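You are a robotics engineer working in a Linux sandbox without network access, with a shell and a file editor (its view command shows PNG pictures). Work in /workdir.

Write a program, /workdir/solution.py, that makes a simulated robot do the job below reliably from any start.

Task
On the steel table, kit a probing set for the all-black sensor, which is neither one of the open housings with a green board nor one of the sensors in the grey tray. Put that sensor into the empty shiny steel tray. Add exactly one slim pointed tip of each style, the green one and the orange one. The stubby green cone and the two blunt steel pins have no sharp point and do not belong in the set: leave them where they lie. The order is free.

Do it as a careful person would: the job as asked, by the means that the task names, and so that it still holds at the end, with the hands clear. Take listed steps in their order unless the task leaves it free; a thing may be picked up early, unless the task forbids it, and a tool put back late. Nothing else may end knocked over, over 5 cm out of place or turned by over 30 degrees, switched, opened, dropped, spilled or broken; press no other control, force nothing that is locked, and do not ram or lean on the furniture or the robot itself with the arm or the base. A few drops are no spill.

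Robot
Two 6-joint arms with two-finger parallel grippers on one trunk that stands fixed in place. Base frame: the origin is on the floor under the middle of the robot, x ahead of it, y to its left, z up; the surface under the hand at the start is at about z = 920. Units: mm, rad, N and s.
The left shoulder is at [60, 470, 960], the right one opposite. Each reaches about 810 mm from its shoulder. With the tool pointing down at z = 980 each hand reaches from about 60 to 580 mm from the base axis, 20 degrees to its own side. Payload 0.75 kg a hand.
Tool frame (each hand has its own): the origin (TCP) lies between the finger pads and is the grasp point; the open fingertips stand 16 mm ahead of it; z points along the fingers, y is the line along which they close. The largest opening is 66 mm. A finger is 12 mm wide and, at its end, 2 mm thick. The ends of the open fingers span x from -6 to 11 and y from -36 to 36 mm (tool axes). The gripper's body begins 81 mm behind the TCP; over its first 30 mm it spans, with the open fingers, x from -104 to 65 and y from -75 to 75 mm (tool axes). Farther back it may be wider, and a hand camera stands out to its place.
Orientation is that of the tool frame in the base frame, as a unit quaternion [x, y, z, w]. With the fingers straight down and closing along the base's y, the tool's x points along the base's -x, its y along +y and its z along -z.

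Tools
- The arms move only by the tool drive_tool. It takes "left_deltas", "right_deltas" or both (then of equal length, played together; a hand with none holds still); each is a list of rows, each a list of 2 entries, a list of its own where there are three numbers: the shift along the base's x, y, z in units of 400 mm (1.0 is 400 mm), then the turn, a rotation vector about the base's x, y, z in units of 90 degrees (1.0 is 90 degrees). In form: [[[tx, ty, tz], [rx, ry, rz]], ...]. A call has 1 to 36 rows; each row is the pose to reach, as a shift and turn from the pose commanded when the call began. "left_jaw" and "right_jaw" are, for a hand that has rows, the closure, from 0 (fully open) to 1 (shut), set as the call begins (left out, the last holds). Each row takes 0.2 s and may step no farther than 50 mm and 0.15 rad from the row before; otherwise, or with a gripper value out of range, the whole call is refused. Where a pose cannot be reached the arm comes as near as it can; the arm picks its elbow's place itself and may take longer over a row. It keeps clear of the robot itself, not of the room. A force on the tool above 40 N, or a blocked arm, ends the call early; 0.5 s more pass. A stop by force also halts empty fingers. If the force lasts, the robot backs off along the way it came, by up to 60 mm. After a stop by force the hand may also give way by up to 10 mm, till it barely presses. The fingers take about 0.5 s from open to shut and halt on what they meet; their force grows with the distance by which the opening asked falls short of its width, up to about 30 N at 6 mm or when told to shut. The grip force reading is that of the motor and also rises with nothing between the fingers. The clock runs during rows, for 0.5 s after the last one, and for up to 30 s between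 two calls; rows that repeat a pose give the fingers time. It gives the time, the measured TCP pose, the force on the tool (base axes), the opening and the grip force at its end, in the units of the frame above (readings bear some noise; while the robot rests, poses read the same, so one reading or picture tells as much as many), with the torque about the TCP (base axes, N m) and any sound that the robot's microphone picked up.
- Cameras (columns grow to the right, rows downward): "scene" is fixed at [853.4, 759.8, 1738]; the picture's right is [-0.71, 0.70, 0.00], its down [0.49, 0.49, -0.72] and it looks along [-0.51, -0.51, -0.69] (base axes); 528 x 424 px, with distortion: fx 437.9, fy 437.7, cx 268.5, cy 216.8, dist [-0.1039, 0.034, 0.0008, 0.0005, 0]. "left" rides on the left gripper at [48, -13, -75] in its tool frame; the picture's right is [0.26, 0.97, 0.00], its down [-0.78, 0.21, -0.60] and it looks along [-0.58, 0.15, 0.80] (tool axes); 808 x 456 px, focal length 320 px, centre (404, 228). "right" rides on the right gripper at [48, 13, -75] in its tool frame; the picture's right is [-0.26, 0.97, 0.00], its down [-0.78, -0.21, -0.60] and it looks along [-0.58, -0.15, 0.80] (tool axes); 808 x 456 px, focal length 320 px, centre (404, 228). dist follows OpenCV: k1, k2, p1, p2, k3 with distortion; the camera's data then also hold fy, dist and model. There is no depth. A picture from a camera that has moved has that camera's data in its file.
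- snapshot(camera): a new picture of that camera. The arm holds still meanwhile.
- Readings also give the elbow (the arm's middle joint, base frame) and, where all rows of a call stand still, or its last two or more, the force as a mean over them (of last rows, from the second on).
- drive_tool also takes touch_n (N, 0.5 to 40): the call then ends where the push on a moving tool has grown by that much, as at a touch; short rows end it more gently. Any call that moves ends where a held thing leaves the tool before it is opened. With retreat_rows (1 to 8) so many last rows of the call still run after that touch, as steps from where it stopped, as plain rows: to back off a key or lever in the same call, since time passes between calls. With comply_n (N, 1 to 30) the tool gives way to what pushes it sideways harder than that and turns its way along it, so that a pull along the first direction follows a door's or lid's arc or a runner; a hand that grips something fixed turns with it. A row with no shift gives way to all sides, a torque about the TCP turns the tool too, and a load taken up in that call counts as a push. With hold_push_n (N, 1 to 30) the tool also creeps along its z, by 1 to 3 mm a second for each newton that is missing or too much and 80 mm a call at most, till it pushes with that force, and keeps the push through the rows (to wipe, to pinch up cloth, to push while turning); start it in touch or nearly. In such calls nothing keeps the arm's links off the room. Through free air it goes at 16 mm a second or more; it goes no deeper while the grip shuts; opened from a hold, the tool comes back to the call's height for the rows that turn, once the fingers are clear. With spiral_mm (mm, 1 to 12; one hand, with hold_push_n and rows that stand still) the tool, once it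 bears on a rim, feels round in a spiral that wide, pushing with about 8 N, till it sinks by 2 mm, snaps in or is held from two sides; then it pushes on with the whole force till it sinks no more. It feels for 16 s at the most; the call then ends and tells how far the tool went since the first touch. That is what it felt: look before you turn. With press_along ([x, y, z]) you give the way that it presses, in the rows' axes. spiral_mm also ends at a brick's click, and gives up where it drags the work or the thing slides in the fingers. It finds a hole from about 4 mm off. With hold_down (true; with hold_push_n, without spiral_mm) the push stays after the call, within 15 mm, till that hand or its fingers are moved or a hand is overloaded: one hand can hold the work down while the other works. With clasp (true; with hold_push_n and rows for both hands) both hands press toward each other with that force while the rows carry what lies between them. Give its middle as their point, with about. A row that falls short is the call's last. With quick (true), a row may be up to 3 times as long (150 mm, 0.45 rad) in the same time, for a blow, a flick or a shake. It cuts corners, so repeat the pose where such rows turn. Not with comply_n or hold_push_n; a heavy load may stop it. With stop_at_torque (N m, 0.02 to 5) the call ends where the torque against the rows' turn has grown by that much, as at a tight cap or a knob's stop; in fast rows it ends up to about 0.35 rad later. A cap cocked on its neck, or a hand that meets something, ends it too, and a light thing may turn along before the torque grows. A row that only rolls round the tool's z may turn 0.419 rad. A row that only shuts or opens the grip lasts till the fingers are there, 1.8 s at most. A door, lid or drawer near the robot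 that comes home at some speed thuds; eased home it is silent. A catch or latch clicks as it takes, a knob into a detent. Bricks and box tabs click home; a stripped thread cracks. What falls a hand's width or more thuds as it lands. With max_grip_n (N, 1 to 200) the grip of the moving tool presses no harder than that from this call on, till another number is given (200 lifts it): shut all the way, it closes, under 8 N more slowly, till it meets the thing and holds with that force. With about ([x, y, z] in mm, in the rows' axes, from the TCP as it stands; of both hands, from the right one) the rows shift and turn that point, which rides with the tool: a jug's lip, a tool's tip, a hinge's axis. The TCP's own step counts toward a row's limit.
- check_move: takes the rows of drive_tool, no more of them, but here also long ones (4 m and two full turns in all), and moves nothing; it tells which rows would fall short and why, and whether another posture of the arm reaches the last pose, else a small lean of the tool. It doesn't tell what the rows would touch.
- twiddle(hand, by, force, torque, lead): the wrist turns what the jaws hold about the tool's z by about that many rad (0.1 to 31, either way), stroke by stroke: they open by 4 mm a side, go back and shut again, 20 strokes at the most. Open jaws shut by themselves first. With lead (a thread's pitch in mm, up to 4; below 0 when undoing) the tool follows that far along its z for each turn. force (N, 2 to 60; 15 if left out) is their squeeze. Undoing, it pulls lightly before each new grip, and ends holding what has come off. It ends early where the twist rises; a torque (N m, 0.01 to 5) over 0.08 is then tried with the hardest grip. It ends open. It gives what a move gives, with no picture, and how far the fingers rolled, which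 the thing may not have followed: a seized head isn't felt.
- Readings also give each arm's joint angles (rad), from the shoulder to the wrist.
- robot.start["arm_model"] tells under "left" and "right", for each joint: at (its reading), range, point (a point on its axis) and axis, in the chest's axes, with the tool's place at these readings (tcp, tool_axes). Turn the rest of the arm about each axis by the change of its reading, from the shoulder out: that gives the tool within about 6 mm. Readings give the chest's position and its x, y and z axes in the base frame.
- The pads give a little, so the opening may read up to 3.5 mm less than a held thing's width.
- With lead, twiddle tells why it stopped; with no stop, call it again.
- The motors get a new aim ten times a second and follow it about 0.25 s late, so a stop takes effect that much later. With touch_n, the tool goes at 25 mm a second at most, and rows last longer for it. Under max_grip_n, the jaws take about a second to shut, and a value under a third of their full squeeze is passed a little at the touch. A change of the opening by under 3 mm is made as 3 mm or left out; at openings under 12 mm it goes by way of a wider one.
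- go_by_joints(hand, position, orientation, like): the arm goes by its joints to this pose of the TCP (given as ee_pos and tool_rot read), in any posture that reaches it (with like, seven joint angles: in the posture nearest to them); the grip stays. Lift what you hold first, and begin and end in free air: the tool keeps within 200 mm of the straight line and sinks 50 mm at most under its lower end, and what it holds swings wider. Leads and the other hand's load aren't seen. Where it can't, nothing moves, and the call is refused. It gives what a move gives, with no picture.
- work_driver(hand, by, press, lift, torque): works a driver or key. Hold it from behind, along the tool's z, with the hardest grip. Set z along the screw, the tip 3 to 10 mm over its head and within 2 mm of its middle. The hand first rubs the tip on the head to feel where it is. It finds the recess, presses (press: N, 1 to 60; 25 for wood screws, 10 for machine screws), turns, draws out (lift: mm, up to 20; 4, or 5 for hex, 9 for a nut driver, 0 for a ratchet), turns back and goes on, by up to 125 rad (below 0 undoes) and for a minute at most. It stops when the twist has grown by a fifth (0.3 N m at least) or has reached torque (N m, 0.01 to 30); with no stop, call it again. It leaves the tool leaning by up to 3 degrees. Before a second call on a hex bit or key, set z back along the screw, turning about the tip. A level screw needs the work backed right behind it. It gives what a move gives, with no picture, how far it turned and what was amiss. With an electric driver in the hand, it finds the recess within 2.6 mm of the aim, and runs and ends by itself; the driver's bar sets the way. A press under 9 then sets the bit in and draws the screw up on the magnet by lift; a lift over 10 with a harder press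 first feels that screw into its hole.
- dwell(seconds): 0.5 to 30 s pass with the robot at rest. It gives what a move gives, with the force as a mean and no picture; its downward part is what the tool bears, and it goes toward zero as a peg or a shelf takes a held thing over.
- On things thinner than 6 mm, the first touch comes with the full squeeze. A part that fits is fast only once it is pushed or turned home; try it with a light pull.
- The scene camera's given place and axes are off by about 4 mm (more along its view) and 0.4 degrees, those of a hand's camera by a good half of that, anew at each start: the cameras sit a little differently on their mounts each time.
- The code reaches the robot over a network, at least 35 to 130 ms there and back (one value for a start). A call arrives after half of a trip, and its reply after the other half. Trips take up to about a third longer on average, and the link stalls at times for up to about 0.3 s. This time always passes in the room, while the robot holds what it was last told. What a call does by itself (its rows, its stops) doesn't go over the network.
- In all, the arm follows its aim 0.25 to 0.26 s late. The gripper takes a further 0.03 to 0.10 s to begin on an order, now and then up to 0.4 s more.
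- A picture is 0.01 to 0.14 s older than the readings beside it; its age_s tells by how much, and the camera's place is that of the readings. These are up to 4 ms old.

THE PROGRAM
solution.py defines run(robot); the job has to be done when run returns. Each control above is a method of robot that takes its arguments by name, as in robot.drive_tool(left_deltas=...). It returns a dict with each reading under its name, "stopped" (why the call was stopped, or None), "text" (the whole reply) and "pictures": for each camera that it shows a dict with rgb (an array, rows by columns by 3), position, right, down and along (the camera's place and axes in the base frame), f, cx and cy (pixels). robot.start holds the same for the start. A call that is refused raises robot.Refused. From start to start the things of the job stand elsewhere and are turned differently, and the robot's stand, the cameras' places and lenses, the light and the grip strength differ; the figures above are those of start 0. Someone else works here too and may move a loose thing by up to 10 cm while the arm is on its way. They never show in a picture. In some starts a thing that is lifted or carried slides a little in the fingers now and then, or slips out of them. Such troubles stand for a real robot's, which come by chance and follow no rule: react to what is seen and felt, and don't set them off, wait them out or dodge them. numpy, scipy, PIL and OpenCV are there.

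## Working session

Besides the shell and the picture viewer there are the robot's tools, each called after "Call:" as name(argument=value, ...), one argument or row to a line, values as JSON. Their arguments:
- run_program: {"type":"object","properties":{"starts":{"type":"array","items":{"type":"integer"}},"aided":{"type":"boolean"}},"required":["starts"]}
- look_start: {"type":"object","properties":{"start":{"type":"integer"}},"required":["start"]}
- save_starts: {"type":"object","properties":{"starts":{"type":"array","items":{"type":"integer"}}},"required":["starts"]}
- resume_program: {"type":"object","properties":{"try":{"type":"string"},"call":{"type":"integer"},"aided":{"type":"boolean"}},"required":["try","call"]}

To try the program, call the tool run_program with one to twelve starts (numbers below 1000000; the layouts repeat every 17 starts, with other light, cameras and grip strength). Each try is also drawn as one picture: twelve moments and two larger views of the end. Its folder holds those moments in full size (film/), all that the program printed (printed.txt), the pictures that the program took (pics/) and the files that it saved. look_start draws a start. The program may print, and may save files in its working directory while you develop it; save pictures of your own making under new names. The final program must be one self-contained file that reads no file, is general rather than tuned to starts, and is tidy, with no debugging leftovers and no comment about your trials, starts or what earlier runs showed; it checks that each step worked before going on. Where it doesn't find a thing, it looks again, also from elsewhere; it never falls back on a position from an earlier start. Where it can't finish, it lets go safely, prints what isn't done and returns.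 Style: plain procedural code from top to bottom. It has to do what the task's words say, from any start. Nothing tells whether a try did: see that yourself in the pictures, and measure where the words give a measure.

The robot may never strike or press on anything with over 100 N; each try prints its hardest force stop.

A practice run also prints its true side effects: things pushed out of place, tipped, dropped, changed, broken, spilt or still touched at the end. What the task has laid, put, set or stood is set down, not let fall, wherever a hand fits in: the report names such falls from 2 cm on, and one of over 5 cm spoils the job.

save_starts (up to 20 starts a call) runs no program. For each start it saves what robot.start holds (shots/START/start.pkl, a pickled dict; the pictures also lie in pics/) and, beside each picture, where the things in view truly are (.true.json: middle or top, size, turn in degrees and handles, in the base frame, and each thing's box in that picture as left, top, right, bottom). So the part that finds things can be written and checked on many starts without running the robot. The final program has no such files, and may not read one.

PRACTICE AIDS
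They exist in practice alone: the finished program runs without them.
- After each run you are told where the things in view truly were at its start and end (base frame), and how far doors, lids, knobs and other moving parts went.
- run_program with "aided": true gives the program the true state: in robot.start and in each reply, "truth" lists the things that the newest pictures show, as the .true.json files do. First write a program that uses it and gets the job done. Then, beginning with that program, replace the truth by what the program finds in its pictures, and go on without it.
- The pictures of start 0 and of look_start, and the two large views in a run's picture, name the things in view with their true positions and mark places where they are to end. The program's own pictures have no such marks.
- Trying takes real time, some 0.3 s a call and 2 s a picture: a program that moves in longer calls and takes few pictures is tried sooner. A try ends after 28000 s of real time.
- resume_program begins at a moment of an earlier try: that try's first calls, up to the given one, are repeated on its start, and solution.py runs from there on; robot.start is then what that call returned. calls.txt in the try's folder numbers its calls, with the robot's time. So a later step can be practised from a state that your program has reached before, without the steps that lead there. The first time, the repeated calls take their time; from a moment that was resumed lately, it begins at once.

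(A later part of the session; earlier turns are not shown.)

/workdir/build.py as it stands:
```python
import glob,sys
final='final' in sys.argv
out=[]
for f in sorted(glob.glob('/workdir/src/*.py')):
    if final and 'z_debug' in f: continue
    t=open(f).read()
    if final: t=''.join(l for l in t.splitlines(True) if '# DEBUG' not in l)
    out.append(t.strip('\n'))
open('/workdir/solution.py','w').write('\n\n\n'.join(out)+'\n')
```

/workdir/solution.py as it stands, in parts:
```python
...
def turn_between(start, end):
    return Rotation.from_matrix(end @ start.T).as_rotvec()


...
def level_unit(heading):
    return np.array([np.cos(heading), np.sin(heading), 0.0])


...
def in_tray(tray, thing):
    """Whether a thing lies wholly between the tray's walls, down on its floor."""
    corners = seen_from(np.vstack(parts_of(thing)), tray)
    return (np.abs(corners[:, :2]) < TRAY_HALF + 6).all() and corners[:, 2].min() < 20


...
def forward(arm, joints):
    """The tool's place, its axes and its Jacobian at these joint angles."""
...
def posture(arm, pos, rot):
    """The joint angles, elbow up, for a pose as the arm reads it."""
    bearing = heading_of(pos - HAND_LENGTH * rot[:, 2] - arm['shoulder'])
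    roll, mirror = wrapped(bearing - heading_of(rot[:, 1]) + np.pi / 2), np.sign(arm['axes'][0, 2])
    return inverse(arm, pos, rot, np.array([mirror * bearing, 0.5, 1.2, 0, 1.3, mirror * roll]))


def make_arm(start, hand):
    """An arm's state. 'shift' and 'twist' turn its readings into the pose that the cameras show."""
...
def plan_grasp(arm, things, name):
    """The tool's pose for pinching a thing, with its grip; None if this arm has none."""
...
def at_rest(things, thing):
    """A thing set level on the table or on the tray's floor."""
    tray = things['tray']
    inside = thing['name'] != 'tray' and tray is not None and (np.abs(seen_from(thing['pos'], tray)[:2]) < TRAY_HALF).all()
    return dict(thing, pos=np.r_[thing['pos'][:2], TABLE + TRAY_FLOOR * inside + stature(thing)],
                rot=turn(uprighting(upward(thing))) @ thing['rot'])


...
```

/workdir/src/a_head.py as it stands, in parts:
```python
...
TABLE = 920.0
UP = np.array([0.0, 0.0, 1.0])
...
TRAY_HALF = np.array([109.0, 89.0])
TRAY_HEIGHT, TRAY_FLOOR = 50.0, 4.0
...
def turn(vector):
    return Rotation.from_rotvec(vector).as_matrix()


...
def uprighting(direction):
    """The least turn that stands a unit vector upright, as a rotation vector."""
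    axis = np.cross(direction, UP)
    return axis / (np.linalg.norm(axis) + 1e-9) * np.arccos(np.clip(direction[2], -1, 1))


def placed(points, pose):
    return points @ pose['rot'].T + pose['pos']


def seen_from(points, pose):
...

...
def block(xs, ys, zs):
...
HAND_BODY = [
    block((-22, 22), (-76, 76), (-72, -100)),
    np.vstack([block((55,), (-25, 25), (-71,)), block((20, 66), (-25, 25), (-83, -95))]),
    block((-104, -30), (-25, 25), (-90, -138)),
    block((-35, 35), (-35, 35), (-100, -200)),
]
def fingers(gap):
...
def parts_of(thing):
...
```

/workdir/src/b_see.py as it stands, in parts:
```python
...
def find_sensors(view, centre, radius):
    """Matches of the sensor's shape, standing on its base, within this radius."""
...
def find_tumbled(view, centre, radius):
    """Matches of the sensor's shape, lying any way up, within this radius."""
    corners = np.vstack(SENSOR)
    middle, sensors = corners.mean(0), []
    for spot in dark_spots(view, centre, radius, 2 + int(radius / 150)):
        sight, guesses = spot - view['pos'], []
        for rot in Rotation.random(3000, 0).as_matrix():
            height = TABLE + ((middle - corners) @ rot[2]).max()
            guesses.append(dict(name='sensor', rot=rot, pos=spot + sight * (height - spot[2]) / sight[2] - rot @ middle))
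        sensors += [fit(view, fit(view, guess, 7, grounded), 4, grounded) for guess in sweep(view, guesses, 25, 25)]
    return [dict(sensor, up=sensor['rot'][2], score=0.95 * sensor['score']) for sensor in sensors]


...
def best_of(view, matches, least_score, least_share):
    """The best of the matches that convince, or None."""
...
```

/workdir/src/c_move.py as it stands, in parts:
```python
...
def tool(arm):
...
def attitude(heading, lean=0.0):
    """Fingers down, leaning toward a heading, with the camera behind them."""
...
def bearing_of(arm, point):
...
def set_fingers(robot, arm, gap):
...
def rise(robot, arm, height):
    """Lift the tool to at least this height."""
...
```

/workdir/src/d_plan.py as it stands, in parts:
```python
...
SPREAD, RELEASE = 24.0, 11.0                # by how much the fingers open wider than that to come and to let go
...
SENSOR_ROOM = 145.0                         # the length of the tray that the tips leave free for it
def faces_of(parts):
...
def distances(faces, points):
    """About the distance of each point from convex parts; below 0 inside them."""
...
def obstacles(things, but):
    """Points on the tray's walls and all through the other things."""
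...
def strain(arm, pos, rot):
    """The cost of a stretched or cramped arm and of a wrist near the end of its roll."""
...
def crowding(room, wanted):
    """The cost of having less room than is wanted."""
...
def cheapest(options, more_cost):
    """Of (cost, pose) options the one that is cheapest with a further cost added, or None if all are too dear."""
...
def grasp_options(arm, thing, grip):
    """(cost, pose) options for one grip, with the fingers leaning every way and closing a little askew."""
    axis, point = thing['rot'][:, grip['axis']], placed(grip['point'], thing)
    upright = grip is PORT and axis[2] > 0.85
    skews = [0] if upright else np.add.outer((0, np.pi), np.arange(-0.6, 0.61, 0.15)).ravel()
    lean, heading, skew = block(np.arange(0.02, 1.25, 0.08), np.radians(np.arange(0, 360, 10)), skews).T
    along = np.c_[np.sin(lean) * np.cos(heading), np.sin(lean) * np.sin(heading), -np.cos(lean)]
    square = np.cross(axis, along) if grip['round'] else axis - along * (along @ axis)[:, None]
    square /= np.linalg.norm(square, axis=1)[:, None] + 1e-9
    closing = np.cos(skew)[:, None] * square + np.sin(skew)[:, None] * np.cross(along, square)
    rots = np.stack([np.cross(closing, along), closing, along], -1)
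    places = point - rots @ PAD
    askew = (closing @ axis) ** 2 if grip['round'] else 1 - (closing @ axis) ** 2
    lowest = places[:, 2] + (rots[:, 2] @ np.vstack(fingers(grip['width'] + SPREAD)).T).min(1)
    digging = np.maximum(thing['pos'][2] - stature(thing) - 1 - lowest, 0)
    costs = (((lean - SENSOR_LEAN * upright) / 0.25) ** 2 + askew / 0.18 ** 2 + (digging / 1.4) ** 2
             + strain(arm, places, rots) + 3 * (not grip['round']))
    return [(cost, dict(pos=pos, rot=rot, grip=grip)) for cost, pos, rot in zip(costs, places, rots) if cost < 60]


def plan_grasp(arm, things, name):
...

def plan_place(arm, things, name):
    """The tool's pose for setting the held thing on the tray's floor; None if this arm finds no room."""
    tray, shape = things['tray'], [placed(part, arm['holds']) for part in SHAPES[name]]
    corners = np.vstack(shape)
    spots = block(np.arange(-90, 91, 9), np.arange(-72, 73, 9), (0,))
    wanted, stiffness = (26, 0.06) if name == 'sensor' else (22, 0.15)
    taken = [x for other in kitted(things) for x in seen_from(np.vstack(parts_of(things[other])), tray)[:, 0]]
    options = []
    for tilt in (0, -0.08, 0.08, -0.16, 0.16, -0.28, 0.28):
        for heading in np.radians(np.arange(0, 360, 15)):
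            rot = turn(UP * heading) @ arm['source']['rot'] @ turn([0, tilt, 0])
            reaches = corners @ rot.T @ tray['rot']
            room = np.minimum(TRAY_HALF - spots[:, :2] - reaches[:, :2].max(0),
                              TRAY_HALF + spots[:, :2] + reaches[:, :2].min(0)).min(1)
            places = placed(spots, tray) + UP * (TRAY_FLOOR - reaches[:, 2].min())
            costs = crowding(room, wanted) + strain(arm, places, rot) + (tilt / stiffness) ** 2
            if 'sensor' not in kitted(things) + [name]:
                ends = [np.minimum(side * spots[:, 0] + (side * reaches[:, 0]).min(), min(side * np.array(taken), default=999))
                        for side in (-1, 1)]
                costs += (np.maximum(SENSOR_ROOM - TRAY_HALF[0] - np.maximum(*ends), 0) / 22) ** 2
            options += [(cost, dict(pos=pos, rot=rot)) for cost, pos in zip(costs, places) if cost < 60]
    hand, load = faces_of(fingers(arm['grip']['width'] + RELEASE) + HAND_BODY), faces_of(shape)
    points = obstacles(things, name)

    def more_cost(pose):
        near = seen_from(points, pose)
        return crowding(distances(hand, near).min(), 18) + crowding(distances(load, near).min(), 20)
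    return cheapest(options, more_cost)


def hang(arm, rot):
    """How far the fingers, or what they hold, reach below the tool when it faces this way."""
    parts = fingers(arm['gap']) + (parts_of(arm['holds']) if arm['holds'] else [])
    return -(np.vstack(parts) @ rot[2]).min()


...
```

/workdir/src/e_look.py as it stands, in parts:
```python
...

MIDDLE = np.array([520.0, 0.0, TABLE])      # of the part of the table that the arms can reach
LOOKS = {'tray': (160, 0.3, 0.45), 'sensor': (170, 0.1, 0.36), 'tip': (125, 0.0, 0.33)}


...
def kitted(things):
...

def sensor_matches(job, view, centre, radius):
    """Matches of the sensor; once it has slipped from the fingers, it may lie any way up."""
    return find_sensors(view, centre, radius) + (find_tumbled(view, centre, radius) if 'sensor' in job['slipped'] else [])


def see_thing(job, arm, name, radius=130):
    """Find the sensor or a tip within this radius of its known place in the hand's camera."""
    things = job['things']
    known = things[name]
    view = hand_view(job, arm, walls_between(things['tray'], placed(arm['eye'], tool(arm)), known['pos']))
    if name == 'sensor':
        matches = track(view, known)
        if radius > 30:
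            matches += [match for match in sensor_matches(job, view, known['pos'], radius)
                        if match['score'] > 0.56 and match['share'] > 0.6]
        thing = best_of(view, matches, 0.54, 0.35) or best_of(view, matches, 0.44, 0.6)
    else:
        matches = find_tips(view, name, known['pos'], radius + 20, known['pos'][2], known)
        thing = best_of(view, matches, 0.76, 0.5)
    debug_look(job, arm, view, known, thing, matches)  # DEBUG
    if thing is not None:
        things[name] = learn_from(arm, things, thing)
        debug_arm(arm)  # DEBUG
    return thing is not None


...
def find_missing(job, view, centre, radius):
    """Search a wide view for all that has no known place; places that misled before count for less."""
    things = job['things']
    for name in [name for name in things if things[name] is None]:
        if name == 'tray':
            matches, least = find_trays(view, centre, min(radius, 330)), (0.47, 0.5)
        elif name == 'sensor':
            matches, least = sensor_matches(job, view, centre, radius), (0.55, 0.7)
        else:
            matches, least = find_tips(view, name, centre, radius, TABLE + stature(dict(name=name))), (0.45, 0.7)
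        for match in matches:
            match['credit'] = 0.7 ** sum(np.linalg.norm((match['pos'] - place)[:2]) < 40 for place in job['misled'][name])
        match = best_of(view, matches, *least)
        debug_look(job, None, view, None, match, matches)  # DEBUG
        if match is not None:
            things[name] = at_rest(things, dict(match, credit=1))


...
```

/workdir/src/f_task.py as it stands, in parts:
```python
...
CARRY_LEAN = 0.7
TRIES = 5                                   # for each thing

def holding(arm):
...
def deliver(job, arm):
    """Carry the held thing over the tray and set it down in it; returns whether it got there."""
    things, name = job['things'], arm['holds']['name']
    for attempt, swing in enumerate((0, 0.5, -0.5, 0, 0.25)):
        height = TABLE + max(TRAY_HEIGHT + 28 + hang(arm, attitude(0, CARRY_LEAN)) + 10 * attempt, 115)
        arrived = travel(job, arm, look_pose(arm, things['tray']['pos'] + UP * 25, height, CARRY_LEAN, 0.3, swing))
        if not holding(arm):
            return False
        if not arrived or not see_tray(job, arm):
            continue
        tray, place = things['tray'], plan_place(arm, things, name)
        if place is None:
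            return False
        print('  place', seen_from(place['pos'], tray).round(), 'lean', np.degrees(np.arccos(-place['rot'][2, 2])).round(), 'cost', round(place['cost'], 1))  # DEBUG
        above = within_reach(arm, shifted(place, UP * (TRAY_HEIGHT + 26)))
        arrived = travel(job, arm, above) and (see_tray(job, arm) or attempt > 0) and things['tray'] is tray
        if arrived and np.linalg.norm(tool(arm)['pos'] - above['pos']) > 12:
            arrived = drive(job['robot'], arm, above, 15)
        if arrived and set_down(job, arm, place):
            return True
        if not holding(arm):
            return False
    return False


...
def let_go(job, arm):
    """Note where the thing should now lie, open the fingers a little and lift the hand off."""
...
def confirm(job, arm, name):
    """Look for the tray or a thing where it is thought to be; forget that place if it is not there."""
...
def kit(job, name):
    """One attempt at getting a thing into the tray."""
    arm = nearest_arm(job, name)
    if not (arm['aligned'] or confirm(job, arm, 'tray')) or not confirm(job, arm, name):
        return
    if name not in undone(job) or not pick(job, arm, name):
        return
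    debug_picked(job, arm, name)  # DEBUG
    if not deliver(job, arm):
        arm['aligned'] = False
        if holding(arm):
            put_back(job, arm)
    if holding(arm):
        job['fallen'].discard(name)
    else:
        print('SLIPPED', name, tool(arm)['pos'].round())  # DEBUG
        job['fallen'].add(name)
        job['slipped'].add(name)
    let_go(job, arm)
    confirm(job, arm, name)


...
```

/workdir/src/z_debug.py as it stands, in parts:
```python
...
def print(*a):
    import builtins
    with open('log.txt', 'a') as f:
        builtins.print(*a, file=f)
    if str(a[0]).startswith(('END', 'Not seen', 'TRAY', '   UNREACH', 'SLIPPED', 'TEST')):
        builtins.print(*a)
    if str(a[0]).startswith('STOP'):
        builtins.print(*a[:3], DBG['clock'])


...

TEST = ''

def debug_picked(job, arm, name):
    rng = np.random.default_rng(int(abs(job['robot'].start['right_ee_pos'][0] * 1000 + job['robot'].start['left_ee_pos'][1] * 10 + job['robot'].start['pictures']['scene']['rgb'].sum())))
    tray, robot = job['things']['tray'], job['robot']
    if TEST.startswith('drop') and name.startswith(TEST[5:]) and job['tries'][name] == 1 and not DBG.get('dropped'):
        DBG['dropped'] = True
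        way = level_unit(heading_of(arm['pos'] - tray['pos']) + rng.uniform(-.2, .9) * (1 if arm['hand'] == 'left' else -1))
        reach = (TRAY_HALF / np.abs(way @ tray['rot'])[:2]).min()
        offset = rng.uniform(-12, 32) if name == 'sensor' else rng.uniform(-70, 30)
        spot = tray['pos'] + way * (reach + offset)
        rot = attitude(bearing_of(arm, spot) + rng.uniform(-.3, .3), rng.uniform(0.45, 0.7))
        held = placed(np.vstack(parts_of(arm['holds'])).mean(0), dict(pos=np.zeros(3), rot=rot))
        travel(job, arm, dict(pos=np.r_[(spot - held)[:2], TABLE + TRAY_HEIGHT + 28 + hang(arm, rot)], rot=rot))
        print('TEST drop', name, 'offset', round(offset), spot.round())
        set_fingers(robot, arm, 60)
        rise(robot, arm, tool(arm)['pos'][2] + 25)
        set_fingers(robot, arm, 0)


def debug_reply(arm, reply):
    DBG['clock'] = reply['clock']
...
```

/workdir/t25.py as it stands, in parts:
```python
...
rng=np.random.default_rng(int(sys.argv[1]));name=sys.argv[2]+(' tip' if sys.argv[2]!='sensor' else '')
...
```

```bash
cd /workdir && time python t27.py tumb 'runs/012_start1000/look1[1-9].pkl' 'runs/012_start1000/look2[0-8].pkl' 'runs/012_start1000/look3[1-4].pkl' 'runs/012_start1002/look1[67].pkl' 'runs/012_start1002/look2[0-8].pkl' 'runs/012_start1003/look1[3-9].pkl' 'runs/012_start1006/look1[3-9].pkl' 'runs/012_start1007/look08.pkl' 'runs/012_start1001/look0[79].pkl' | cut -c10-
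```

```text
1000/look11 was   -  track 0.21/0.86 t  1 d0.7  up 0.36/0.74 t  1 d0.7  tumb 0.64/0.73 t123 d0.8 
1000/look12 was 0.68 track 0.21/0.86 t  9 d0.8  up 0.43/0.84 t  1 d0.8  tumb 0.68/0.91 t117 d0.9 
1000/look14 was 0.69 track 0.69/1.00 t113 d0.9  up 0.34/0.62 t  0 d0.7  tumb 0.64/1.00 t112 d0.9 
1000/look15 was 0.59 track 0.59/0.67 t121 d1.2  up 0.39/0.76 t  0 d1.2  tumb 0.59/0.65 t141 d1.4 
1000/look16 was 0.62 track 0.57/0.71 t123 d1.1  up 0.39/0.70 t  1 d1.1  tumb 0.62/0.74 t128 d1.2 
1000/look17 was 0.57 track 0.57/0.64 t129 d1.2  up 0.42/0.90 t  2 d1.1  tumb 0.38/0.68 t 60 d1.0 
1000/look18 was   -  track 0.32/0.44 t127 d0.6  up 0.24/0.65 t  1 d1.1  tumb    -                  
1000/look19 was 0.57 track 0.32/0.54 t128 d1.0  up 0.24/0.68 t  1 d1.3  tumb    -                  
1000/look20 was   -  track    -                   up 0.22/0.76 t  0 d0.9  tumb 0.45/0.80 t 86 d0.9 
1000/look21 was   -  track    -                   up    -                   tumb    -                  
1000/look22 was   -  track    -                   up    -                   tumb 0.43/0.66 t 99 d1.0 
1000/look23 was 0.63 track    -                   up 0.28/0.81 t  1 d0.7  tumb 0.64/1.00 t125 d1.0 
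1000/look25 was 0.83 track 0.83/0.68 t125 d1.4  up 0.67/0.67 t  4 d1.4  tumb 0.68/0.68 t 41 d1.4 
1000/look26 was 0.72 track 0.71/0.80 t125 d2.0  up 0.36/0.66 t  1 d1.0  tumb 0.72/0.79 t120 d1.5 
1000/look27 was 0.77 track 0.76/0.66 t119 d1.9  up 0.36/0.63 t  1 d1.3  tumb 0.63/0.75 t119 d1.9 
1000/look28 was 0.78 track 0.79/0.78 t121 d1.7  up 0.38/0.66 t  1 d1.2  tumb 0.74/0.80 t121 d1.7 
1000/look31 was   -  track 0.31/0.86 t121 d0.6  up 0.36/1.00 t  2 d0.7  tumb 0.51/0.86 t117 d0.8 
1000/look32 was   -  track 0.28/1.00 t120 d0.8  up 0.36/1.00 t  1 d0.8  tumb 0.55/0.91 t125 d0.8 
1000/look33 was 0.63 track 0.28/1.00 t121 d0.4  up 0.36/1.00 t  1 d0.6  tumb 0.64/1.00 t129 d0.6 
1000/look34 was 0.58 track 0.59/0.88 t128 d0.7  up 0.35/0.90 t  1 d0.7  tumb 0.59/0.88 t126 d0.7 
1001/look07 was 0.63 track 0.48/0.75 t  4 d1.1  up 0.64/0.72 t  2 d1.0  tumb 0.59/0.72 t  2 d1.0 
1001/look09 was 0.61 track 0.62/1.00 t  0 d1.0  up 0.62/1.00 t  0 d1.0  tumb 0.58/1.00 t  0 d1.0 
1002/look16 was 0.75 track 0.75/1.00 t129 d1.1  up 0.36/0.96 t  1 d1.0  tumb 0.71/1.00 t129 d1.1 
1002/look17 was 0.78 track 0.78/0.82 t129 d1.3  up 0.26/0.94 t  4 d1.4  tumb 0.51/0.74 t 80 d1.3 
1002/look20 was 0.57 track 0.21/0.86 t129 d0.6  up 0.36/1.00 t  2 d1.1  tumb 0.58/1.00 t124 d1.3 
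1002/look21 was 0.48 track 0.49/0.70 t125 d1.1  up 0.31/0.85 t  1 d1.4  tumb 0.45/0.62 t 34 d1.2 
1002/look22 was   -  track 0.45/0.52 t120 d1.3  up    -                   tumb 0.30/0.65 t 17 d1.1 
1002/look25 was 0.59 track 0.55/0.96 t126 d1.1  up 0.32/0.88 t  1 d1.0  tumb 0.65/0.98 t128 d0.9 
1002/look26 was   -  track 0.33/1.00 t128 d0.5  up 0.39/1.00 t  2 d0.9  tumb 0.39/0.60 t106 d1.1 
1002/look27 was   -  track 0.37/0.51 t133 d0.6  up 0.38/0.98 t  2 d0.9  tumb 0.55/0.64 t141 d1.0 
1002/look28 was 0.59 track 0.57/0.96 t123 d1.0  up 0.42/0.77 t  5 d1.0  tumb 0.61/0.94 t124 d0.9 
1003/look13 was 0.60 track 0.21/0.87 t  2 d0.8  up 0.41/0.78 t  1 d1.0  tumb 0.61/0.76 t167 d1.1 
1003/look14 was 0.61 track 0.62/0.85 t168 d1.3  up 0.38/1.00 t  3 d1.3  tumb 0.54/0.86 t147 d1.3 
1003/look15 was 0.54 track 0.57/0.70 t167 d1.4  up 0.41/1.00 t  1 d1.0  tumb 0.57/0.60 t165 d1.2 
1003/look18 was 0.74 track 0.24/0.99 t169 d0.4  up 0.73/0.75 t  1 d1.2  tumb 0.72/0.74 t  7 d1.2 
1003/look19 was 0.76 track 0.77/1.00 t  0 d1.2  up 0.76/1.00 t  0 d1.2  tumb 0.74/1.00 t  3 d1.2 
1006/look13 was 0.58 track 0.60/1.00 t 92 d1.0  up 0.33/0.82 t  1 d1.0  tumb 0.52/0.92 t 94 d1.1 
1006/look14 was   -  track 0.29/0.87 t122 d0.4  up 0.35/0.61 t  0 d0.9  tumb 0.57/0.68 t134 d1.0 
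1006/look15 was 0.68 track 0.38/0.61 t119 d0.6  up 0.37/0.90 t  3 d1.2  tumb 0.69/0.86 t 93 d1.2 
1006/look16 was 0.64 track 0.64/0.74 t 93 d1.2  up 0.38/0.63 t  1 d1.1  tumb 0.51/0.78 t101 d1.0 
1006/look17 was 0.74 track 0.74/0.42 t 92 d1.6  up    -                   tumb 0.29/0.62 t 20 d1.4 
1006/look18 was 0.72 track 0.72/0.40 t 92 d1.5  up 0.29/0.62 t  1 d1.1  tumb 0.36/0.61 t 21 d1.1 
1006/look19 was 0.77 track 0.34/0.75 t 89 d1.2  up 0.78/0.76 t  1 d1.2  tumb 0.74/0.76 t  1 d1.2 
1007/look08 was 0.61 track    -                   up    -                   tumb 0.54/0.60 t126 d0.8 
real	3m59.139s
user	7m52.018s
sys	0m0.222s
```

```bash
cd /workdir && python - <<'E'
def sub(p,old,new,cnt=1):
    t=open(p).read();assert t.count(old)>=1,(p,old);open(p,'w').write(t.replace(old,new) if cnt==0 else t.replace(old,new,cnt))
B,D,E,F,Z=('src/%s.py'%n for n in ('b_see','d_plan','e_look','f_task','z_debug'))
sub(B,"""    return [dict(sensor, up=sensor['rot'][2], score=0.95 * sensor['score']) for sensor in sensors]""",
"""    return [dict(sensor, up=sensor['rot'][2], score=0.95 * sensor['score']) for sensor in sensors if sensor['rot'][2, 2] < 0.98]""")
sub(B,'''"""Matches of the sensor's shape, lying any way up, within this radius."""''','''"""Matches of the sensor's shape, lying any way but on its base, within this radius."""''')
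t=open(E).read()
old=t[t.index("def sensor_matches"):t.index("def see_thing")]
sub(E,old,'''def sensor_matches(job, view, centre, radius, tracked=()):
    """Matches of the sensor; one that has slipped from the fingers and shows no good match may have tumbled."""
    matches = find_sensors(view, centre, radius)
    if 'sensor' in job['slipped'] and best_of(view, matches + list(tracked), 0.64, 0.7) is None:
        matches += find_tumbled(view, centre, radius)
    return matches


''')
sub(E,"""sensor_matches(job, view, known['pos'], radius)
""","""sensor_matches(job, view, known['pos'], radius, matches)
""")
sub(E,"""MIDDLE = np.array([520.0, 0.0, TABLE])      # of the part of the table that the arms can reach
""","""MIDDLE = np.array([520.0, 0.0, TABLE])      # of the part of the table that the arms can reach
SIDE = 450.0                                # the work lies between the shoulders, the grey tray beyond them
""")
sub(E,"""        for match in matches:
            match['credit']""","""        matches = [match for match in matches if abs(match['pos'][1]) < SIDE]
        for match in matches:
            match['credit']""")
sub(D,"""             + strain(arm, places, rots) + 3 * (not grip['round']))
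""","""             + strain(arm, places, rots) + 3 * (not grip['round']))
    if 'up' in thing:
        costs += (np.arccos(-along @ thing['rot'][:, 2]) / 0.4) ** 2
""")
t=open(D).read()
old=t[t.index("def plan_place"):t.index("def hang")]
sub(D,old,'''def ways_down(arm):
    """(cost, axes) for the tool: so that its load lies about as it lay or, if it had tumbled, more upright."""
    load, rot = arm['holds'], arm['source']['rot']
    if 'up' in load:
        righting = uprighting(rot @ load['rot'][:, 2])
        return [(np.sum(((1 - share) * righting / 0.4) ** 2), turn(share * righting) @ rot) for share in np.linspace(0, 1, 9)]
    stiffness = 0.06 if load['name'] == 'sensor' else 0.15
    return [((tilt / stiffness) ** 2, rot @ turn([0, tilt, 0])) for tilt in (0, -0.08, 0.08, -0.16, 0.16, -0.28, 0.28)]


def plan_place(arm, things, name):
    """The tool's pose for setting the held thing on the tray's floor; None if this arm finds no room."""
    tray, shape, hand = things['tray'], parts_of(arm['holds']), fingers(arm['grip']['width'] + RELEASE) + HAND_BODY
    spots = block(np.arange(-90, 91, 9), np.arange(-72, 73, 9), (0,))
    taken = [x for other in kitted(things) for x in seen_from(np.vstack(parts_of(things[other])), tray)[:, 0]]
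    options = []
    for way_cost, way in ways_down(arm):
        height = -(np.vstack(shape) @ way[2]).min()
        if height + (np.vstack(hand) @ way[2]).min() < -4 or height + (np.vstack(HAND_BODY) @ way[2]).min() < 20:
            continue
        for heading in np.radians(np.arange(0, 360, 15)):
            rot = turn(UP * heading) @ way
            reaches = np.vstack(shape) @ rot.T @ tray['rot']
            room = np.minimum(TRAY_HALF - spots[:, :2] - reaches[:, :2].max(0),
                              TRAY_HALF + spots[:, :2] + reaches[:, :2].min(0)).min(1)
            places = placed(spots, tray) + UP * (TRAY_FLOOR + height)
            costs = way_cost + crowding(room, 26 if name == 'sensor' else 22) + strain(arm, places, rot)
            if 'sensor' not in kitted(things) + [name]:
                ends = [np.minimum(side * spots[:, 0] + (side * reaches[:, 0]).min(), min(side * np.array(taken), default=999))
                        for side in (-1, 1)]
                costs += (np.maximum(SENSOR_ROOM - TRAY_HALF[0] - np.maximum(*ends), 0) / 22) ** 2
            options += [(cost, dict(pos=pos, rot=rot)) for cost, pos in zip(costs, places) if cost < 60]
    hand, load, points = faces_of(hand), faces_of(shape), obstacles(things, name)

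    def more_cost(pose):
        near = seen_from(points, pose)
        return crowding(distances(hand, near).min(), 18) + crowding(distances(load, near).min(), 20)
    return cheapest(options, more_cost)


''')
sub(F,"TRIES = 5 ","TRIES = 7 ")
sub(F,"""    if holding(arm):
        job['fallen'].discard(name)
    else:
        print('SLIPPED', name, tool(arm)['pos'].round())  # DEBUG
""","""    if holding(arm) and 'up' not in arm['holds']:
        job['fallen'].discard(name)
    else:
        print('SLIPPED' if not holding(arm) else 'TURNED', name, tool(arm)['pos'].round())  # DEBUG
""")
sub(F,"""'lean', np.degrees(np.arccos(-place['rot'][2, 2])).round(),""","""'lean', np.degrees(np.arccos(-place['rot'][2, 2])).round(), 'tilt', np.degrees(np.arccos((place['rot'] @ arm['holds']['rot'])[2, 2])).round(),""")
sub(Z,"""        rot = attitude(bearing_of(arm, spot) + rng.uniform(-.3, .3), rng.uniform(0.45, 0.7))
""","""        rot = attitude(bearing_of(arm, spot) + rng.uniform(-.3, .3), rng.uniform(0.45, 0.7))
        if TUMBLE:
            spot = tray['pos'] + way * (reach + rng.choice([-85, 95, 95]))
            for _ in range(200):
                rot = attitude(bearing_of(arm, spot) + rng.uniform(-2.5, 2.5), rng.uniform(-1.2, -0.85))
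                if strain(arm, spot + UP * 120, rot) < 4: break
            else:
                rot = attitude(bearing_of(arm, spot) + 2.5, -1.0)
            rise(robot, arm, TABLE + 190)
""")
sub(Z,"""        set_fingers(robot, arm, 0)
""","""        set_fingers(robot, arm, 0)
        return True
""")
sub(Z,"TEST = ''","TEST, TUMBLE = 'drop sensor', True")
sub(Z,"'SLIPPED', 'TEST'","'SLIPPED', 'TURNED', 'TEST'")
sub(F,"""    debug_picked(job, arm, name)  # DEBUG
    if not deliver(job, arm):
""","""    if debug_picked(job, arm, name): job['fallen'].add(name); job['slipped'].add(name); let_go(job, arm); confirm(job, arm, name); return  # DEBUG
    if not deliver(job, arm):
""")
E
python build.py; cat t25.py | head -50
```

```text
import pickle, time, numpy as np, json,sys,os,types
import solution as S
S.clearance=lambda f,p:S.distances(f,p).min()
rng=np.random.default_rng(int(sys.argv[1]));name=sys.argv[2]+(' tip' if sys.argv[2]!='sensor' else '')
for s in range(17):
    st=pickle.load(open(f'shots/{s}/start.pkl','rb'))
    T=json.load(open(f'shots/{s}/pics/000_scene.true.json'))['things']
    g=lambda n:[x for x in T if x['name']==n]
    mk=lambda name,x,z,yaw=None:dict(name=name,pos=np.r_[x['centre'][:2],z],rot=S.turn(S.UP*np.radians(x['yaw'] if yaw is None else yaw)))
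    things={'tray':mk('tray',g('steel tray')[0],920),'sensor':mk('sensor',g('pressure sensor')[0],920)}
    for n,x in zip(('orange tip','green tip'),g('dosing nozzle')): things[n]=S.shifted(mk(n,x,928,90),[0,-13,0])
    arms={h:S.make_arm(st,h) for h in ('left','right')};o=f'{s:2d}';base=things[name]
    for k in range(int(sys.argv[3])):
        while True:
            th=dict(base,pos=base['pos']+S.level_unit(rng.uniform(0,2*np.pi))*rng.uniform(50,100),rot=S.turn(S.UP*rng.uniform(-1.5,1.5))@base['rot'])
            things[name]=th
            if S.clearance(S.faces_of(S.parts_of(th)),S.obstacles(things,name))>20 and not (np.abs(S.seen_from(th['pos'],things['tray'])[:2])<S.TRAY_HALF).all(): break
        arm=min(arms.values(),key=lambda a:np.linalg.norm(th['pos']-a['shoulder']));arm['holds']=None
        G=S.plan_grasp(arm,things,name);d=np.linalg.norm((th['pos']-arm['shoulder'])[:2])
        if G is None: o+=f" | NOGRASP d{d:.0f}";continue
        arm['holds']=dict(th,pos=S.seen_from(th['pos'],G),rot=G['rot'].T@th['rot']);arm['source']=G;arm['grip']=G['grip']
        p=S.plan_place(arm,things,name)
        if p is None or G['cost']>8 or p['cost']>12: o+=f" | {arm['hand'][0]} d{d:.0f} c{G['cost']:.0f} l{np.degrees(np.arccos(-G['rot'][2,2])):.0f} cz{G['rot'][2,1]:.2f} sk{np.degrees(np.arcsin(G['rot'][:,1]@th['rot'][:,G['grip']['axis']])):.0f} "+('NOPLACE' if p is None else f"p{p['cost']:.0f}")
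    print(o,flush=True)
```

```bash
cd /workdir && cat > t28.py <<'E'
import pickle, time, numpy as np, json,sys,os
import solution as S
rng=np.random.default_rng(int(sys.argv[1]))
DOWN=np.array([[-.7,.4,.6],[-.8,-.4,.5],[.7,.4,.6],[.8,-.4,.5],[0,.7,.7],[0,-.8,.6],[0,1,0],[-.9,-.5,0],[.7,.8,0],[.9,-.5,0],[-.7,.8,0],[0,-1,0]],float)
res=[]
for s in range(17):
    st=pickle.load(open(f'shots/{s}/start.pkl','rb'))
    T=json.load(open(f'shots/{s}/pics/000_scene.true.json'))['things']
    x=[x for x in T if x['name']=='steel tray'][0]
    tray=dict(name='tray',pos=np.r_[x['centre'][:2],920],rot=S.turn(S.UP*np.radians(x['yaw'])))
    things={'tray':tray}
    for n,y in (('orange tip',-30),('green tip',30)): things[n]=dict(name=n,pos=S.placed(np.array([-70,y,12.]),tray),rot=tray['rot'])
    arms={h:S.make_arm(st,h) for h in ('left','right')};o=f'{s:2d}'
    for k in range(int(sys.argv[2])):
        up=-DOWN[rng.integers(len(DOWN))];up/=np.linalg.norm(up);inside=k%2
        while True:
            pos=S.placed(np.r_[rng.uniform(-80,80,2),0],tray) if inside else tray['pos']+S.level_unit(rng.uniform(.3,1.8))*rng.uniform(120,280)
            th=S.at_rest(things,dict(name='sensor',up=up,pos=pos,rot=S.turn(S.UP*rng.uniform(-3.2,3.2))@S.turn(S.uprighting(up))))
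            things['sensor']=th
            if S.distances(S.faces_of(S.parts_of(th)),S.obstacles(things,'sensor')).min()>4 and S.in_tray(tray,th)==inside: break
        arm=min(arms.values(),key=lambda a:np.linalg.norm(th['pos']-a['shoulder']));arm['holds']=None
        t=time.time();G=S.plan_grasp(arm,things,'sensor');t0=np.degrees(np.arccos(th['rot'][2,2]))
        o+=f" |{'in ' if inside else 'out'} {t0:3.0f} "
        if G is None: o+="NOGRASP           ";res.append(-1);continue
        arm['holds']=dict(th,pos=S.seen_from(th['pos'],G),rot=G['rot'].T@th['rot']);arm['source']=G;arm['grip']=G['grip']
        p=S.plan_place(arm,things,'sensor')
        o+=f"w{G['grip']['width']:2.0f} l{np.degrees(np.arccos(-G['rot'][2,2])):2.0f} "
        if p is None: o+='NOPLACE   ';res.append(-2);continue
        t1=np.degrees(np.arccos((p['rot']@arm['holds']['rot'])[2,2]));res.append(t1)
        j=S.posture(arm,p['pos'],p['rot']);a,b,_=S.forward(arm,j)
        o+=f"->{t1:3.0f} l{np.degrees(np.arccos(-p['rot'][2,2])):2.0f}"+('!' if np.linalg.norm(S.turn_between(b,p['rot']))>.05 else ' ')
    print(o,flush=True)
res=np.array(res);print('nograsp',(res==-1).mean(),'noplace',(res==-2).mean(),'<55',((res>=0)&(res<55)).mean(),'last plan s',time.time()-t)
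E
time python t28.py 0 4
```

```text
 0 |out  90 w20 l24 -> 11 l55  |in   90 w20 l24 -> 23 l54  |out 119 w20 l33 -> 30 l57  |in   90 w24 l10 -> 56 l37 
 1 |out 135 w20 l38 -> 34 l64  |in  127 w17 l38 -> 47 l41  |out  90 w20 l24 ->  0 l66  |in   90 w17 l 6 -> 45 l43 
 2 |out 119 w20 l33 -> 30 l56  |in  127 w17 l56 -> 63 l80  |out 135 w20 l38 -> 34 l64  |in   90 w17 l24 -> 45 l52 
 3 |out 127 w34 l29 -> 47 l51  |in  135 w36 l38 -> 51 l47  |out  90 w17 l42 -> 68 l52  |in   90 w20 l24 -> 11 l55 
 4 |out  90 w20 l24 -> 11 l55  |in  119 w20 l33 -> 30 l57  |out  90 w20 l24 ->  0 l66  |in   90 w20 l24 -> 11 l55 
 5 |out 135 w20 l38 -> 34 l63  |in   90 w20 l29 -> 11 l63  |out  90 w20 l24 ->  0 l66  |in  127 w24 l38 -> 47 l43 
 6 |out 119 w36 l38 ->119 l38  |in   90 w20 l 6 -> 34 l56  |out  90 w34 l15 -> 45 l43  |in   90 w20 l24 -> 11 l55 
 7 |out 127 w20 l33 -> 32 l63  |in  127 w17 l38 -> 47 l47  |out 127 w36 l42 -> 95 l68  |in   90 w20 l24 -> 11 l55 
 8 |out 127 w20 l29 -> 32 l66  |in  127 w17 l42 -> 48 l49  |out 119 w36 l29 ->104 l43  |in  135 w36 l19 -> 68 l87 
 9 |out 119 w20 l33 -> 30 l56  |in   90 w17 l15 -> 34 l45  |out 119 w20 l33 -> 30 l56  |in   90 w20 l24 -> 11 l55 
10 |out  90 w20 l38 -> 11 l67  |in   90 w17 l15 -> 45 l39  |out 119 w20 l33 -> 30 l56  |in  127 w24 l38 -> 63 l50 
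11 |out  90 w20 l24 -> 11 l55  |in   90 w17 l24 -> 45 l50  |out 119 w24 l33 -> 75 l40  |in  127 w34 l33 -> 63 l48 
12 |out 119 w20 l42 -> 30 l52  |in   90 w20 l24 -> 11 l55  |out 119 w36 l38 ->104 l50  |in   90 w20 l19 -> 23 l52 
13 |out  90 w20 l24 -> 11 l55  |in  127 w17 l42 -> 63 l60  |out 127 w20 l38 -> 32 l57  |in   90 w20 l24 -> 11 l55 
14 |out  90 w20 l24 -> 23 l43  |in   90 w20 l24 ->  0 l67  |out  90 w20 l24 -> 11 l55  |in  119 w34 l29 -> 45 l49 
15 |out 127 w34 l52 ->111 l56  |in   90 w20 l24 ->  0 l66  |out  90 w20 l24 -> 11 l55  |in  119 w34 l38 -> 75 l52 
16 |out 119 w20 l29 -> 30 l62  |in   90 w17 l10 -> 45 l38  |out 135 w24 l42 -> 51 l42  |in   90 w20 l24 -> 11 l55 
nograsp 0.0 noplace 0.0 <55 0.7941176470588235 last plan s 0.13173604011535645
real	0m43.796s
user	1m0.208s
sys	0m0.145s
```

Call:
run_program(
  starts=[1010,1011,1012,1013,1014,1015,1016,1017],
)

```text
start 1010: the program ran to its end; ended at 373 s after 151 calls; force stops 0; side effects: none; picture: runs/015_start1010/film.png
truly, at the start (base frame, mm): pressure sensor middle [472.0, 136.0, 957.0], turned -89.0 degrees; steel tray middle [398.0, -86.0, 945.0], turned 0.0 degrees; dosing nozzle middle [510.0, -217.0, 927.0], turned 0.0 degrees; dosing nozzle middle [410.0, -217.0, 927.0], turned 0.0 degrees; tumbling cone middle [704.0, 5.0, 932.0], turned 102.0 degrees; eight millimetre gauge pin middle [631.0, -213.0, 925.0], turned 0.0 degrees; nine millimetre gauge pin middle [371.0, 177.0, 926.0], turned 0.0 degrees; staked housing middle [590.0, -485.0, 937.0], turned -95.0 degrees
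truly, at the end (base frame, mm): pressure sensor middle [411.0, -61.0, 961.0], turned 94.0 degrees; steel tray middle [396.0, -84.0, 945.0], turned 0.0 degrees; dosing nozzle middle [354.0, -109.0, 931.0], turned -14.0 degrees; dosing nozzle middle [354.0, -37.0, 931.0], turned -16.0 degrees; tumbling cone middle [704.0, 5.0, 932.0], turned 102.0 degrees; eight millimetre gauge pin middle [631.0, -213.0, 925.0], turned 0.0 degrees; nine millimetre gauge pin middle [364.0, 188.0, 926.0], turned -19.0 degrees; staked housing middle [590.0, -485.0, 937.0], turned -95.0 degrees; returned sensor middle [590.0, -660.0, 961.0], turned 1.0 degrees
TEST drop sensor offset -4 [488.  85. 920.]
TURNED sensor [434. -99. 992.]
END [1, 1, 3] looks 48 clock 373.3 force 32 cpu 115 [[-34.0, 24.0], [-36.0, -45.0], [28.0, 18.0]]

start 1011: the program ran to its end; ended at 219 s after 100 calls; force stops 0; side effects: none; picture: runs/015_start1011/film.png
truly, at the start (base frame, mm): pressure sensor middle [591.0, 317.0, 957.0], turned 63.0 degrees; steel tray middle [401.0, 40.0, 945.0], turned -109.0 degrees; dosing nozzle middle [560.0, -167.0, 927.0], turned 0.0 degrees; dosing nozzle middle [460.0, -167.0, 927.0], turned 0.0 degrees; tumbling cone middle [754.0, 73.0, 932.0], turned 140.0 degrees; eight millimetre gauge pin middle [681.0, -163.0, 925.0], turned 0.0 degrees; nine millimetre gauge pin middle [421.0, 227.0, 926.0], turned 0.0 degrees
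truly, at the end (base frame, mm): pressure sensor middle [421.0, 57.0, 961.0], turned 53.0 degrees; steel tray middle [400.0, 41.0, 945.0], turned -109.0 degrees; dosing nozzle middle [417.0, -6.0, 931.0], turned -24.0 degrees; dosing nozzle middle [354.0, 7.0, 931.0], turned -16.0 degrees; tumbling cone middle [754.0, 73.0, 932.0], turned 140.0 degrees; eight millimetre gauge pin middle [681.0, -163.0, 925.0], turned 0.0 degrees; nine millimetre gauge pin middle [421.0, 227.0, 926.0], turned 0.0 degrees; staked housing middle [640.0, -435.0, 937.0], turned -95.0 degrees; returned sensor middle [640.0, -610.0, 961.0], turned 1.0 degrees
TEST drop sensor offset 20 [410. 237. 920.]
END [1, 1, 2] looks 33 clock 218.6 force 34 cpu 46 [[-64.0, 30.0], [-56.0, -30.0], [23.0, -7.0]]

start 1012: the program ran to its end; ended at 206 s after 109 calls; force stops 0; side effects: none; picture: runs/015_start1012/film.png
truly, at the start (base frame, mm): pressure sensor middle [600.0, 216.0, 957.0], turned -144.0 degrees; steel tray middle [490.0, -64.0, 945.0], turned 86.0 degrees; dosing nozzle middle [510.0, -217.0, 927.0], turned 0.0 degrees; dosing nozzle middle [410.0, -217.0, 927.0], turned 0.0 degrees; tumbling cone middle [632.0, -132.0, 932.0], turned -54.0 degrees; eight millimetre gauge pin middle [631.0, -213.0, 925.0], turned 0.0 degrees; nine millimetre gauge pin middle [371.0, 177.0, 926.0], turned 0.0 degrees
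truly, at the end (base frame, mm): pressure sensor middle [470.0, -24.0, 961.0], turned -60.0 degrees; steel tray middle [489.0, -71.0, 945.0], turned 87.0 degrees; dosing nozzle middle [449.0, -84.0, 931.0], turned -88.0 degrees; dosing nozzle middle [454.0, -120.0, 931.0], turned -91.0 degrees; tumbling cone middle [632.0, -132.0, 932.0], turned -54.0 degrees; eight millimetre gauge pin middle [631.0, -213.0, 925.0], turned 0.0 degrees; nine millimetre gauge pin middle [371.0, 177.0, 926.0], turned 0.0 degrees; staked housing middle [590.0, -485.0, 937.0], turned -95.0 degrees; returned sensor middle [590.0, -660.0, 961.0], turned 1.0 degrees
solution.py:1158: RuntimeWarning: invalid value encountered in arccos
  print('  place', seen_from(place['pos'], tray).round(), 'lean', np.degrees(np.arccos(-place['rot'][2, 2])).round(), 'tilt', np.degrees(np.arccos((place['rot'] @ arm['holds']['rot'])[2, 2])).round(), 'cost', round(place['cost'], 1))  # DEBUG
TEST drop sensor offset -12 [467. 142. 920.]
END [1, 1, 2] looks 35 clock 206.2 force 34 cpu 22 [[-48.0, 37.0], [-15.0, 46.0], [44.0, 22.0]]

start 1013: the program ran to its end; ended at 184 s after 98 calls; force stops 0; side effects: none; picture: runs/015_start1013/film.png
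truly, at the start (base frame, mm): pressure sensor middle [647.0, 174.0, 957.0], turned 70.0 degrees; steel tray middle [375.0, -17.0, 945.0], turned -68.0 degrees; dosing nozzle middle [510.0, -217.0, 927.0], turned 0.0 degrees; dosing nozzle middle [410.0, -217.0, 927.0], turned 0.0 degrees; tumbling cone middle [625.0, -24.0, 932.0], turned -160.0 degrees; eight millimetre gauge pin middle [631.0, -213.0, 925.0], turned 0.0 degrees; nine millimetre gauge pin middle [371.0, 177.0, 926.0], turned 0.0 degrees
truly, at the end (base frame, mm): pressure sensor middle [370.0, 19.0, 961.0], turned 144.0 degrees; steel tray middle [371.0, -14.0, 945.0], turned -68.0 degrees; dosing nozzle middle [359.0, -84.0, 931.0], turned 31.0 degrees; dosing nozzle middle [420.0, -75.0, 931.0], turned 115.0 degrees; tumbling cone middle [625.0, -24.0, 932.0], turned -160.0 degrees; eight millimetre gauge pin middle [631.0, -213.0, 925.0], turned 0.0 degrees; nine millimetre gauge pin middle [371.0, 177.0, 926.0], turned 0.0 degrees; staked housing middle [590.0, -485.0, 937.0], turned -95.0 degrees; returned sensor middle [590.0, -660.0, 961.0], turned 1.0 degrees; staked housing middle [730.0, -515.0, 937.0], turned -94.0 degrees
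solution.py:1158: RuntimeWarning: invalid value encountered in arccos
  print('  place', seen_from(place['pos'], tray).round(), 'lean', np.degrees(np.arccos(-place['rot'][2, 2])).round(), 'tilt', np.degrees(np.arccos((place['rot'] @ arm['holds']['rot'])[2, 2])).round(), 'cost', round(place['cost'], 1))  # DEBUG
TEST drop sensor offset 21 [530.  79. 920.]
END [1, 1, 2] looks 31 clock 183.6 force 33 cpu 9 [[-76.0, -5.0], [-74.0, 40.0], [38.0, -14.0]]

start 1014: the program ran to its end; ended at 289 s after 149 calls; force stops 0; side effects: none; picture: runs/015_start1014/film.png
truly, at the start (base frame, mm): pressure sensor middle [634.0, 251.0, 957.0], turned -77.0 degrees; steel tray middle [430.0, 37.0, 945.0], turned 163.0 degrees; dosing nozzle middle [510.0, -117.0, 927.0], turned 0.0 degrees; dosing nozzle middle [410.0, -117.0, 927.0], turned 0.0 degrees; tumbling cone middle [602.0, 74.0, 932.0], turned -168.0 degrees; eight millimetre gauge pin middle [631.0, -113.0, 925.0], turned 0.0 degrees; nine millimetre gauge pin middle [371.0, 277.0, 926.0], turned 0.0 degrees
truly, at the end (base frame, mm): pressure sensor middle [470.0, 49.0, 961.0], turned 156.0 degrees; steel tray middle [423.0, 38.0, 945.0], turned 162.0 degrees; dosing nozzle middle [400.0, 25.0, 931.0], turned -13.0 degrees; dosing nozzle middle [363.0, 26.0, 931.0], turned -13.0 degrees; tumbling cone middle [602.0, 74.0, 932.0], turned -168.0 degrees; eight millimetre gauge pin middle [631.0, -113.0, 925.0], turned 0.0 degrees; nine millimetre gauge pin middle [371.0, 277.0, 926.0], turned 0.0 degrees; returned sensor middle [590.0, -560.0, 961.0], turned 1.0 degrees; staked housing middle [590.0, -385.0, 937.0], turned -95.0 degrees; returned sensor middle [710.0, -560.0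, 961.0], turned 2.0 degrees; incoming tray middle [710.0, -560.0, 930.0], turned 0.0 degrees
TEST drop sensor offset 3 [543. 195. 920.]
TURNED sensor [ 466.   31. 1001.]
solution.py:1158: RuntimeWarning: invalid value encountered in arccos
  print('  place', seen_from(place['pos'], tray).round(), 'lean', np.degrees(np.arccos(-place['rot'][2, 2])).round(), 'tilt', np.degrees(np.arccos((place['rot'] @ arm['holds']['rot'])[2, 2])).round(), 'cost', round(place['cost'], 1))  # DEBUG
END [1, 1, 3] looks 46 clock 289.2 force 33 cpu 23 [[53.0, 40.0], [22.0, 29.0], [-40.0, -30.0]]

start 1015: the program ran to its end; ended at 325 s after 155 calls; force stops 0; side effects: none; picture: runs/015_start1015/film.png
truly, at the start (base frame, mm): pressure sensor middle [544.0, 265.0, 957.0], turned -49.0 degrees; steel tray middle [447.0, 28.0, 945.0], turned -28.0 degrees; dosing nozzle middle [560.0, -167.0, 927.0], turned 0.0 degrees; dosing nozzle middle [460.0, -167.0, 927.0], turned 0.0 degrees; tumbling cone middle [674.0, -50.0, 932.0], turned -5.0 degrees; eight millimetre gauge pin middle [681.0, -163.0, 925.0], turned 0.0 degrees; nine millimetre gauge pin middle [421.0, 227.0, 926.0], turned 0.0 degrees
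truly, at the end (base frame, mm): pressure sensor middle [499.0, 33.0, 961.0], turned -22.0 degrees; steel tray middle [446.0, 32.0, 945.0], turned -28.0 degrees; dosing nozzle middle [411.0, -16.0, 931.0], turned -37.0 degrees; dosing nozzle middle [366.0, 6.0, 931.0], turned -107.0 degrees; tumbling cone middle [674.0, -50.0, 932.0], turned -5.0 degrees; eight millimetre gauge pin middle [681.0, -163.0, 925.0], turned 0.0 degrees; nine millimetre gauge pin middle [421.0, 227.0, 926.0], turned 0.0 degrees; staked housing middle [640.0, -435.0, 937.0], turned -95.0 degrees; returned sensor middle [640.0, -610.0, 961.0], turned 1.0 degrees
TEST drop sensor offset 5 [422. 225. 920.]
TURNED sensor [ 490.   44. 1000.]
solution.py:1158: RuntimeWarning: invalid value encountered in arccos
  print('  place', seen_from(place['pos'], tray).round(), 'lean', np.degrees(np.arccos(-place['rot'][2, 2])).round(), 'tilt', np.degrees(np.arccos((place['rot'] @ arm['holds']['rot'])[2, 2])).round(), 'cost', round(place['cost'], 1))  # DEBUG
END [1, 1, 3] looks 47 clock 324.6 force 32 cpu 32 [[52.0, 65.0], [-4.0, 65.0], [-36.0, -17.0]]

start 1016: the program ran to its end; ended at 272 s after 142 calls; force stops 0; side effects: none; picture: runs/015_start1016/film.png
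truly, at the start (base frame, mm): pressure sensor middle [606.0, 195.0, 957.0], turned 177.0 degrees; steel tray middle [384.0, 104.0, 945.0], turned -170.0 degrees; dosing nozzle middle [560.0, -67.0, 927.0], turned 0.0 degrees; dosing nozzle middle [460.0, -67.0, 927.0], turned 0.0 degrees; tumbling cone middle [754.0, -71.0, 932.0], turned 148.0 degrees; eight millimetre gauge pin middle [681.0, -63.0, 925.0], turned 0.0 degrees; nine millimetre gauge pin middle [421.0, 327.0, 926.0], turned 0.0 degrees
truly, at the end (base frame, mm): pressure sensor middle [434.0, 109.0, 961.0], turned 47.0 degrees; steel tray middle [384.0, 106.0, 945.0], turned -170.0 degrees; dosing nozzle middle [318.0, 141.0, 931.0], turned 10.0 degrees; dosing nozzle middle [355.0, 87.0, 931.0], turned -10.0 degrees; tumbling cone middle [754.0, -71.0, 932.0], turned 148.0 degrees; eight millimetre gauge pin middle [681.0, -63.0, 925.0], turned 0.0 degrees; nine millimetre gauge pin middle [421.0, 327.0, 926.0], turned 0.0 degrees; returned sensor middle [640.0, -510.0, 961.0], turned 1.0 degrees; staked housing middle [640.0, -335.0, 937.0], turned -95.0 degrees
TEST drop sensor offset -2 [390. 117. 920.]
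TURNED sensor [444. 106. 987.]
solution.py:1158: RuntimeWarning: invalid value encountered in arccos
  print('  place', seen_from(place['pos'], tray).round(), 'lean', np.degrees(np.arccos(-place['rot'][2, 2])).round(), 'tilt', np.degrees(np.arccos((place['rot'] @ arm['holds']['rot'])[2, 2])).round(), 'cost', round(place['cost'], 1))  # DEBUG
END [1, 1, 3] looks 46 clock 271.6 force 34 cpu 47 [[-43.0, -30.0], [-66.0, 29.0], [42.0, -10.0]]

start 1017: the program ran to its end; ended at 333 s after 147 calls; force stops 0; side effects: none; picture: runs/015_start1017/film.png
truly, at the start (base frame, mm): pressure sensor middle [596.0, 168.0, 957.0], turned -66.0 degrees; steel tray middle [390.0, -122.0, 945.0], turned 6.0 degrees; dosing nozzle middle [560.0, -267.0, 927.0], turned 0.0 degrees; dosing nozzle middle [460.0, -267.0, 927.0], turned 0.0 degrees; tumbling cone middle [685.0, -122.0, 932.0], turned -59.0 degrees; eight millimetre gauge pin middle [681.0, -263.0, 925.0], turned 0.0 degrees; nine millimetre gauge pin middle [421.0, 127.0, 926.0], turned 0.0 degrees
truly, at the end (base frame, mm): pressure sensor middle [363.0, -131.0, 961.0], turned -163.0 degrees; steel tray middle [389.0, -125.0, 945.0], turned 6.0 degrees; dosing nozzle middle [443.0, -78.0, 931.0], turned -60.0 degrees; dosing nozzle middle [452.0, -119.0, 931.0], turned -43.0 degrees; tumbling cone middle [685.0, -122.0, 932.0], turned -59.0 degrees; eight millimetre gauge pin middle [681.0, -263.0, 925.0], turned 0.0 degrees; nine millimetre gauge pin middle [421.0, 127.0, 926.0], turned 0.0 degrees; staked housing middle [640.0, -535.0, 937.0], turned -95.0 degrees; returned sensor middle [640.0, -710.0, 961.0], turned 1.0 degrees
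TEST drop sensor offset 25 [ 392. -122.  920.]
TURNED sensor [ 356. -122.  992.]
END [1, 1, 3] looks 47 clock 333.4 force 33 cpu 88 [[50.0, -9.0], [44.0, 35.0], [-27.0, -0.0]]
```

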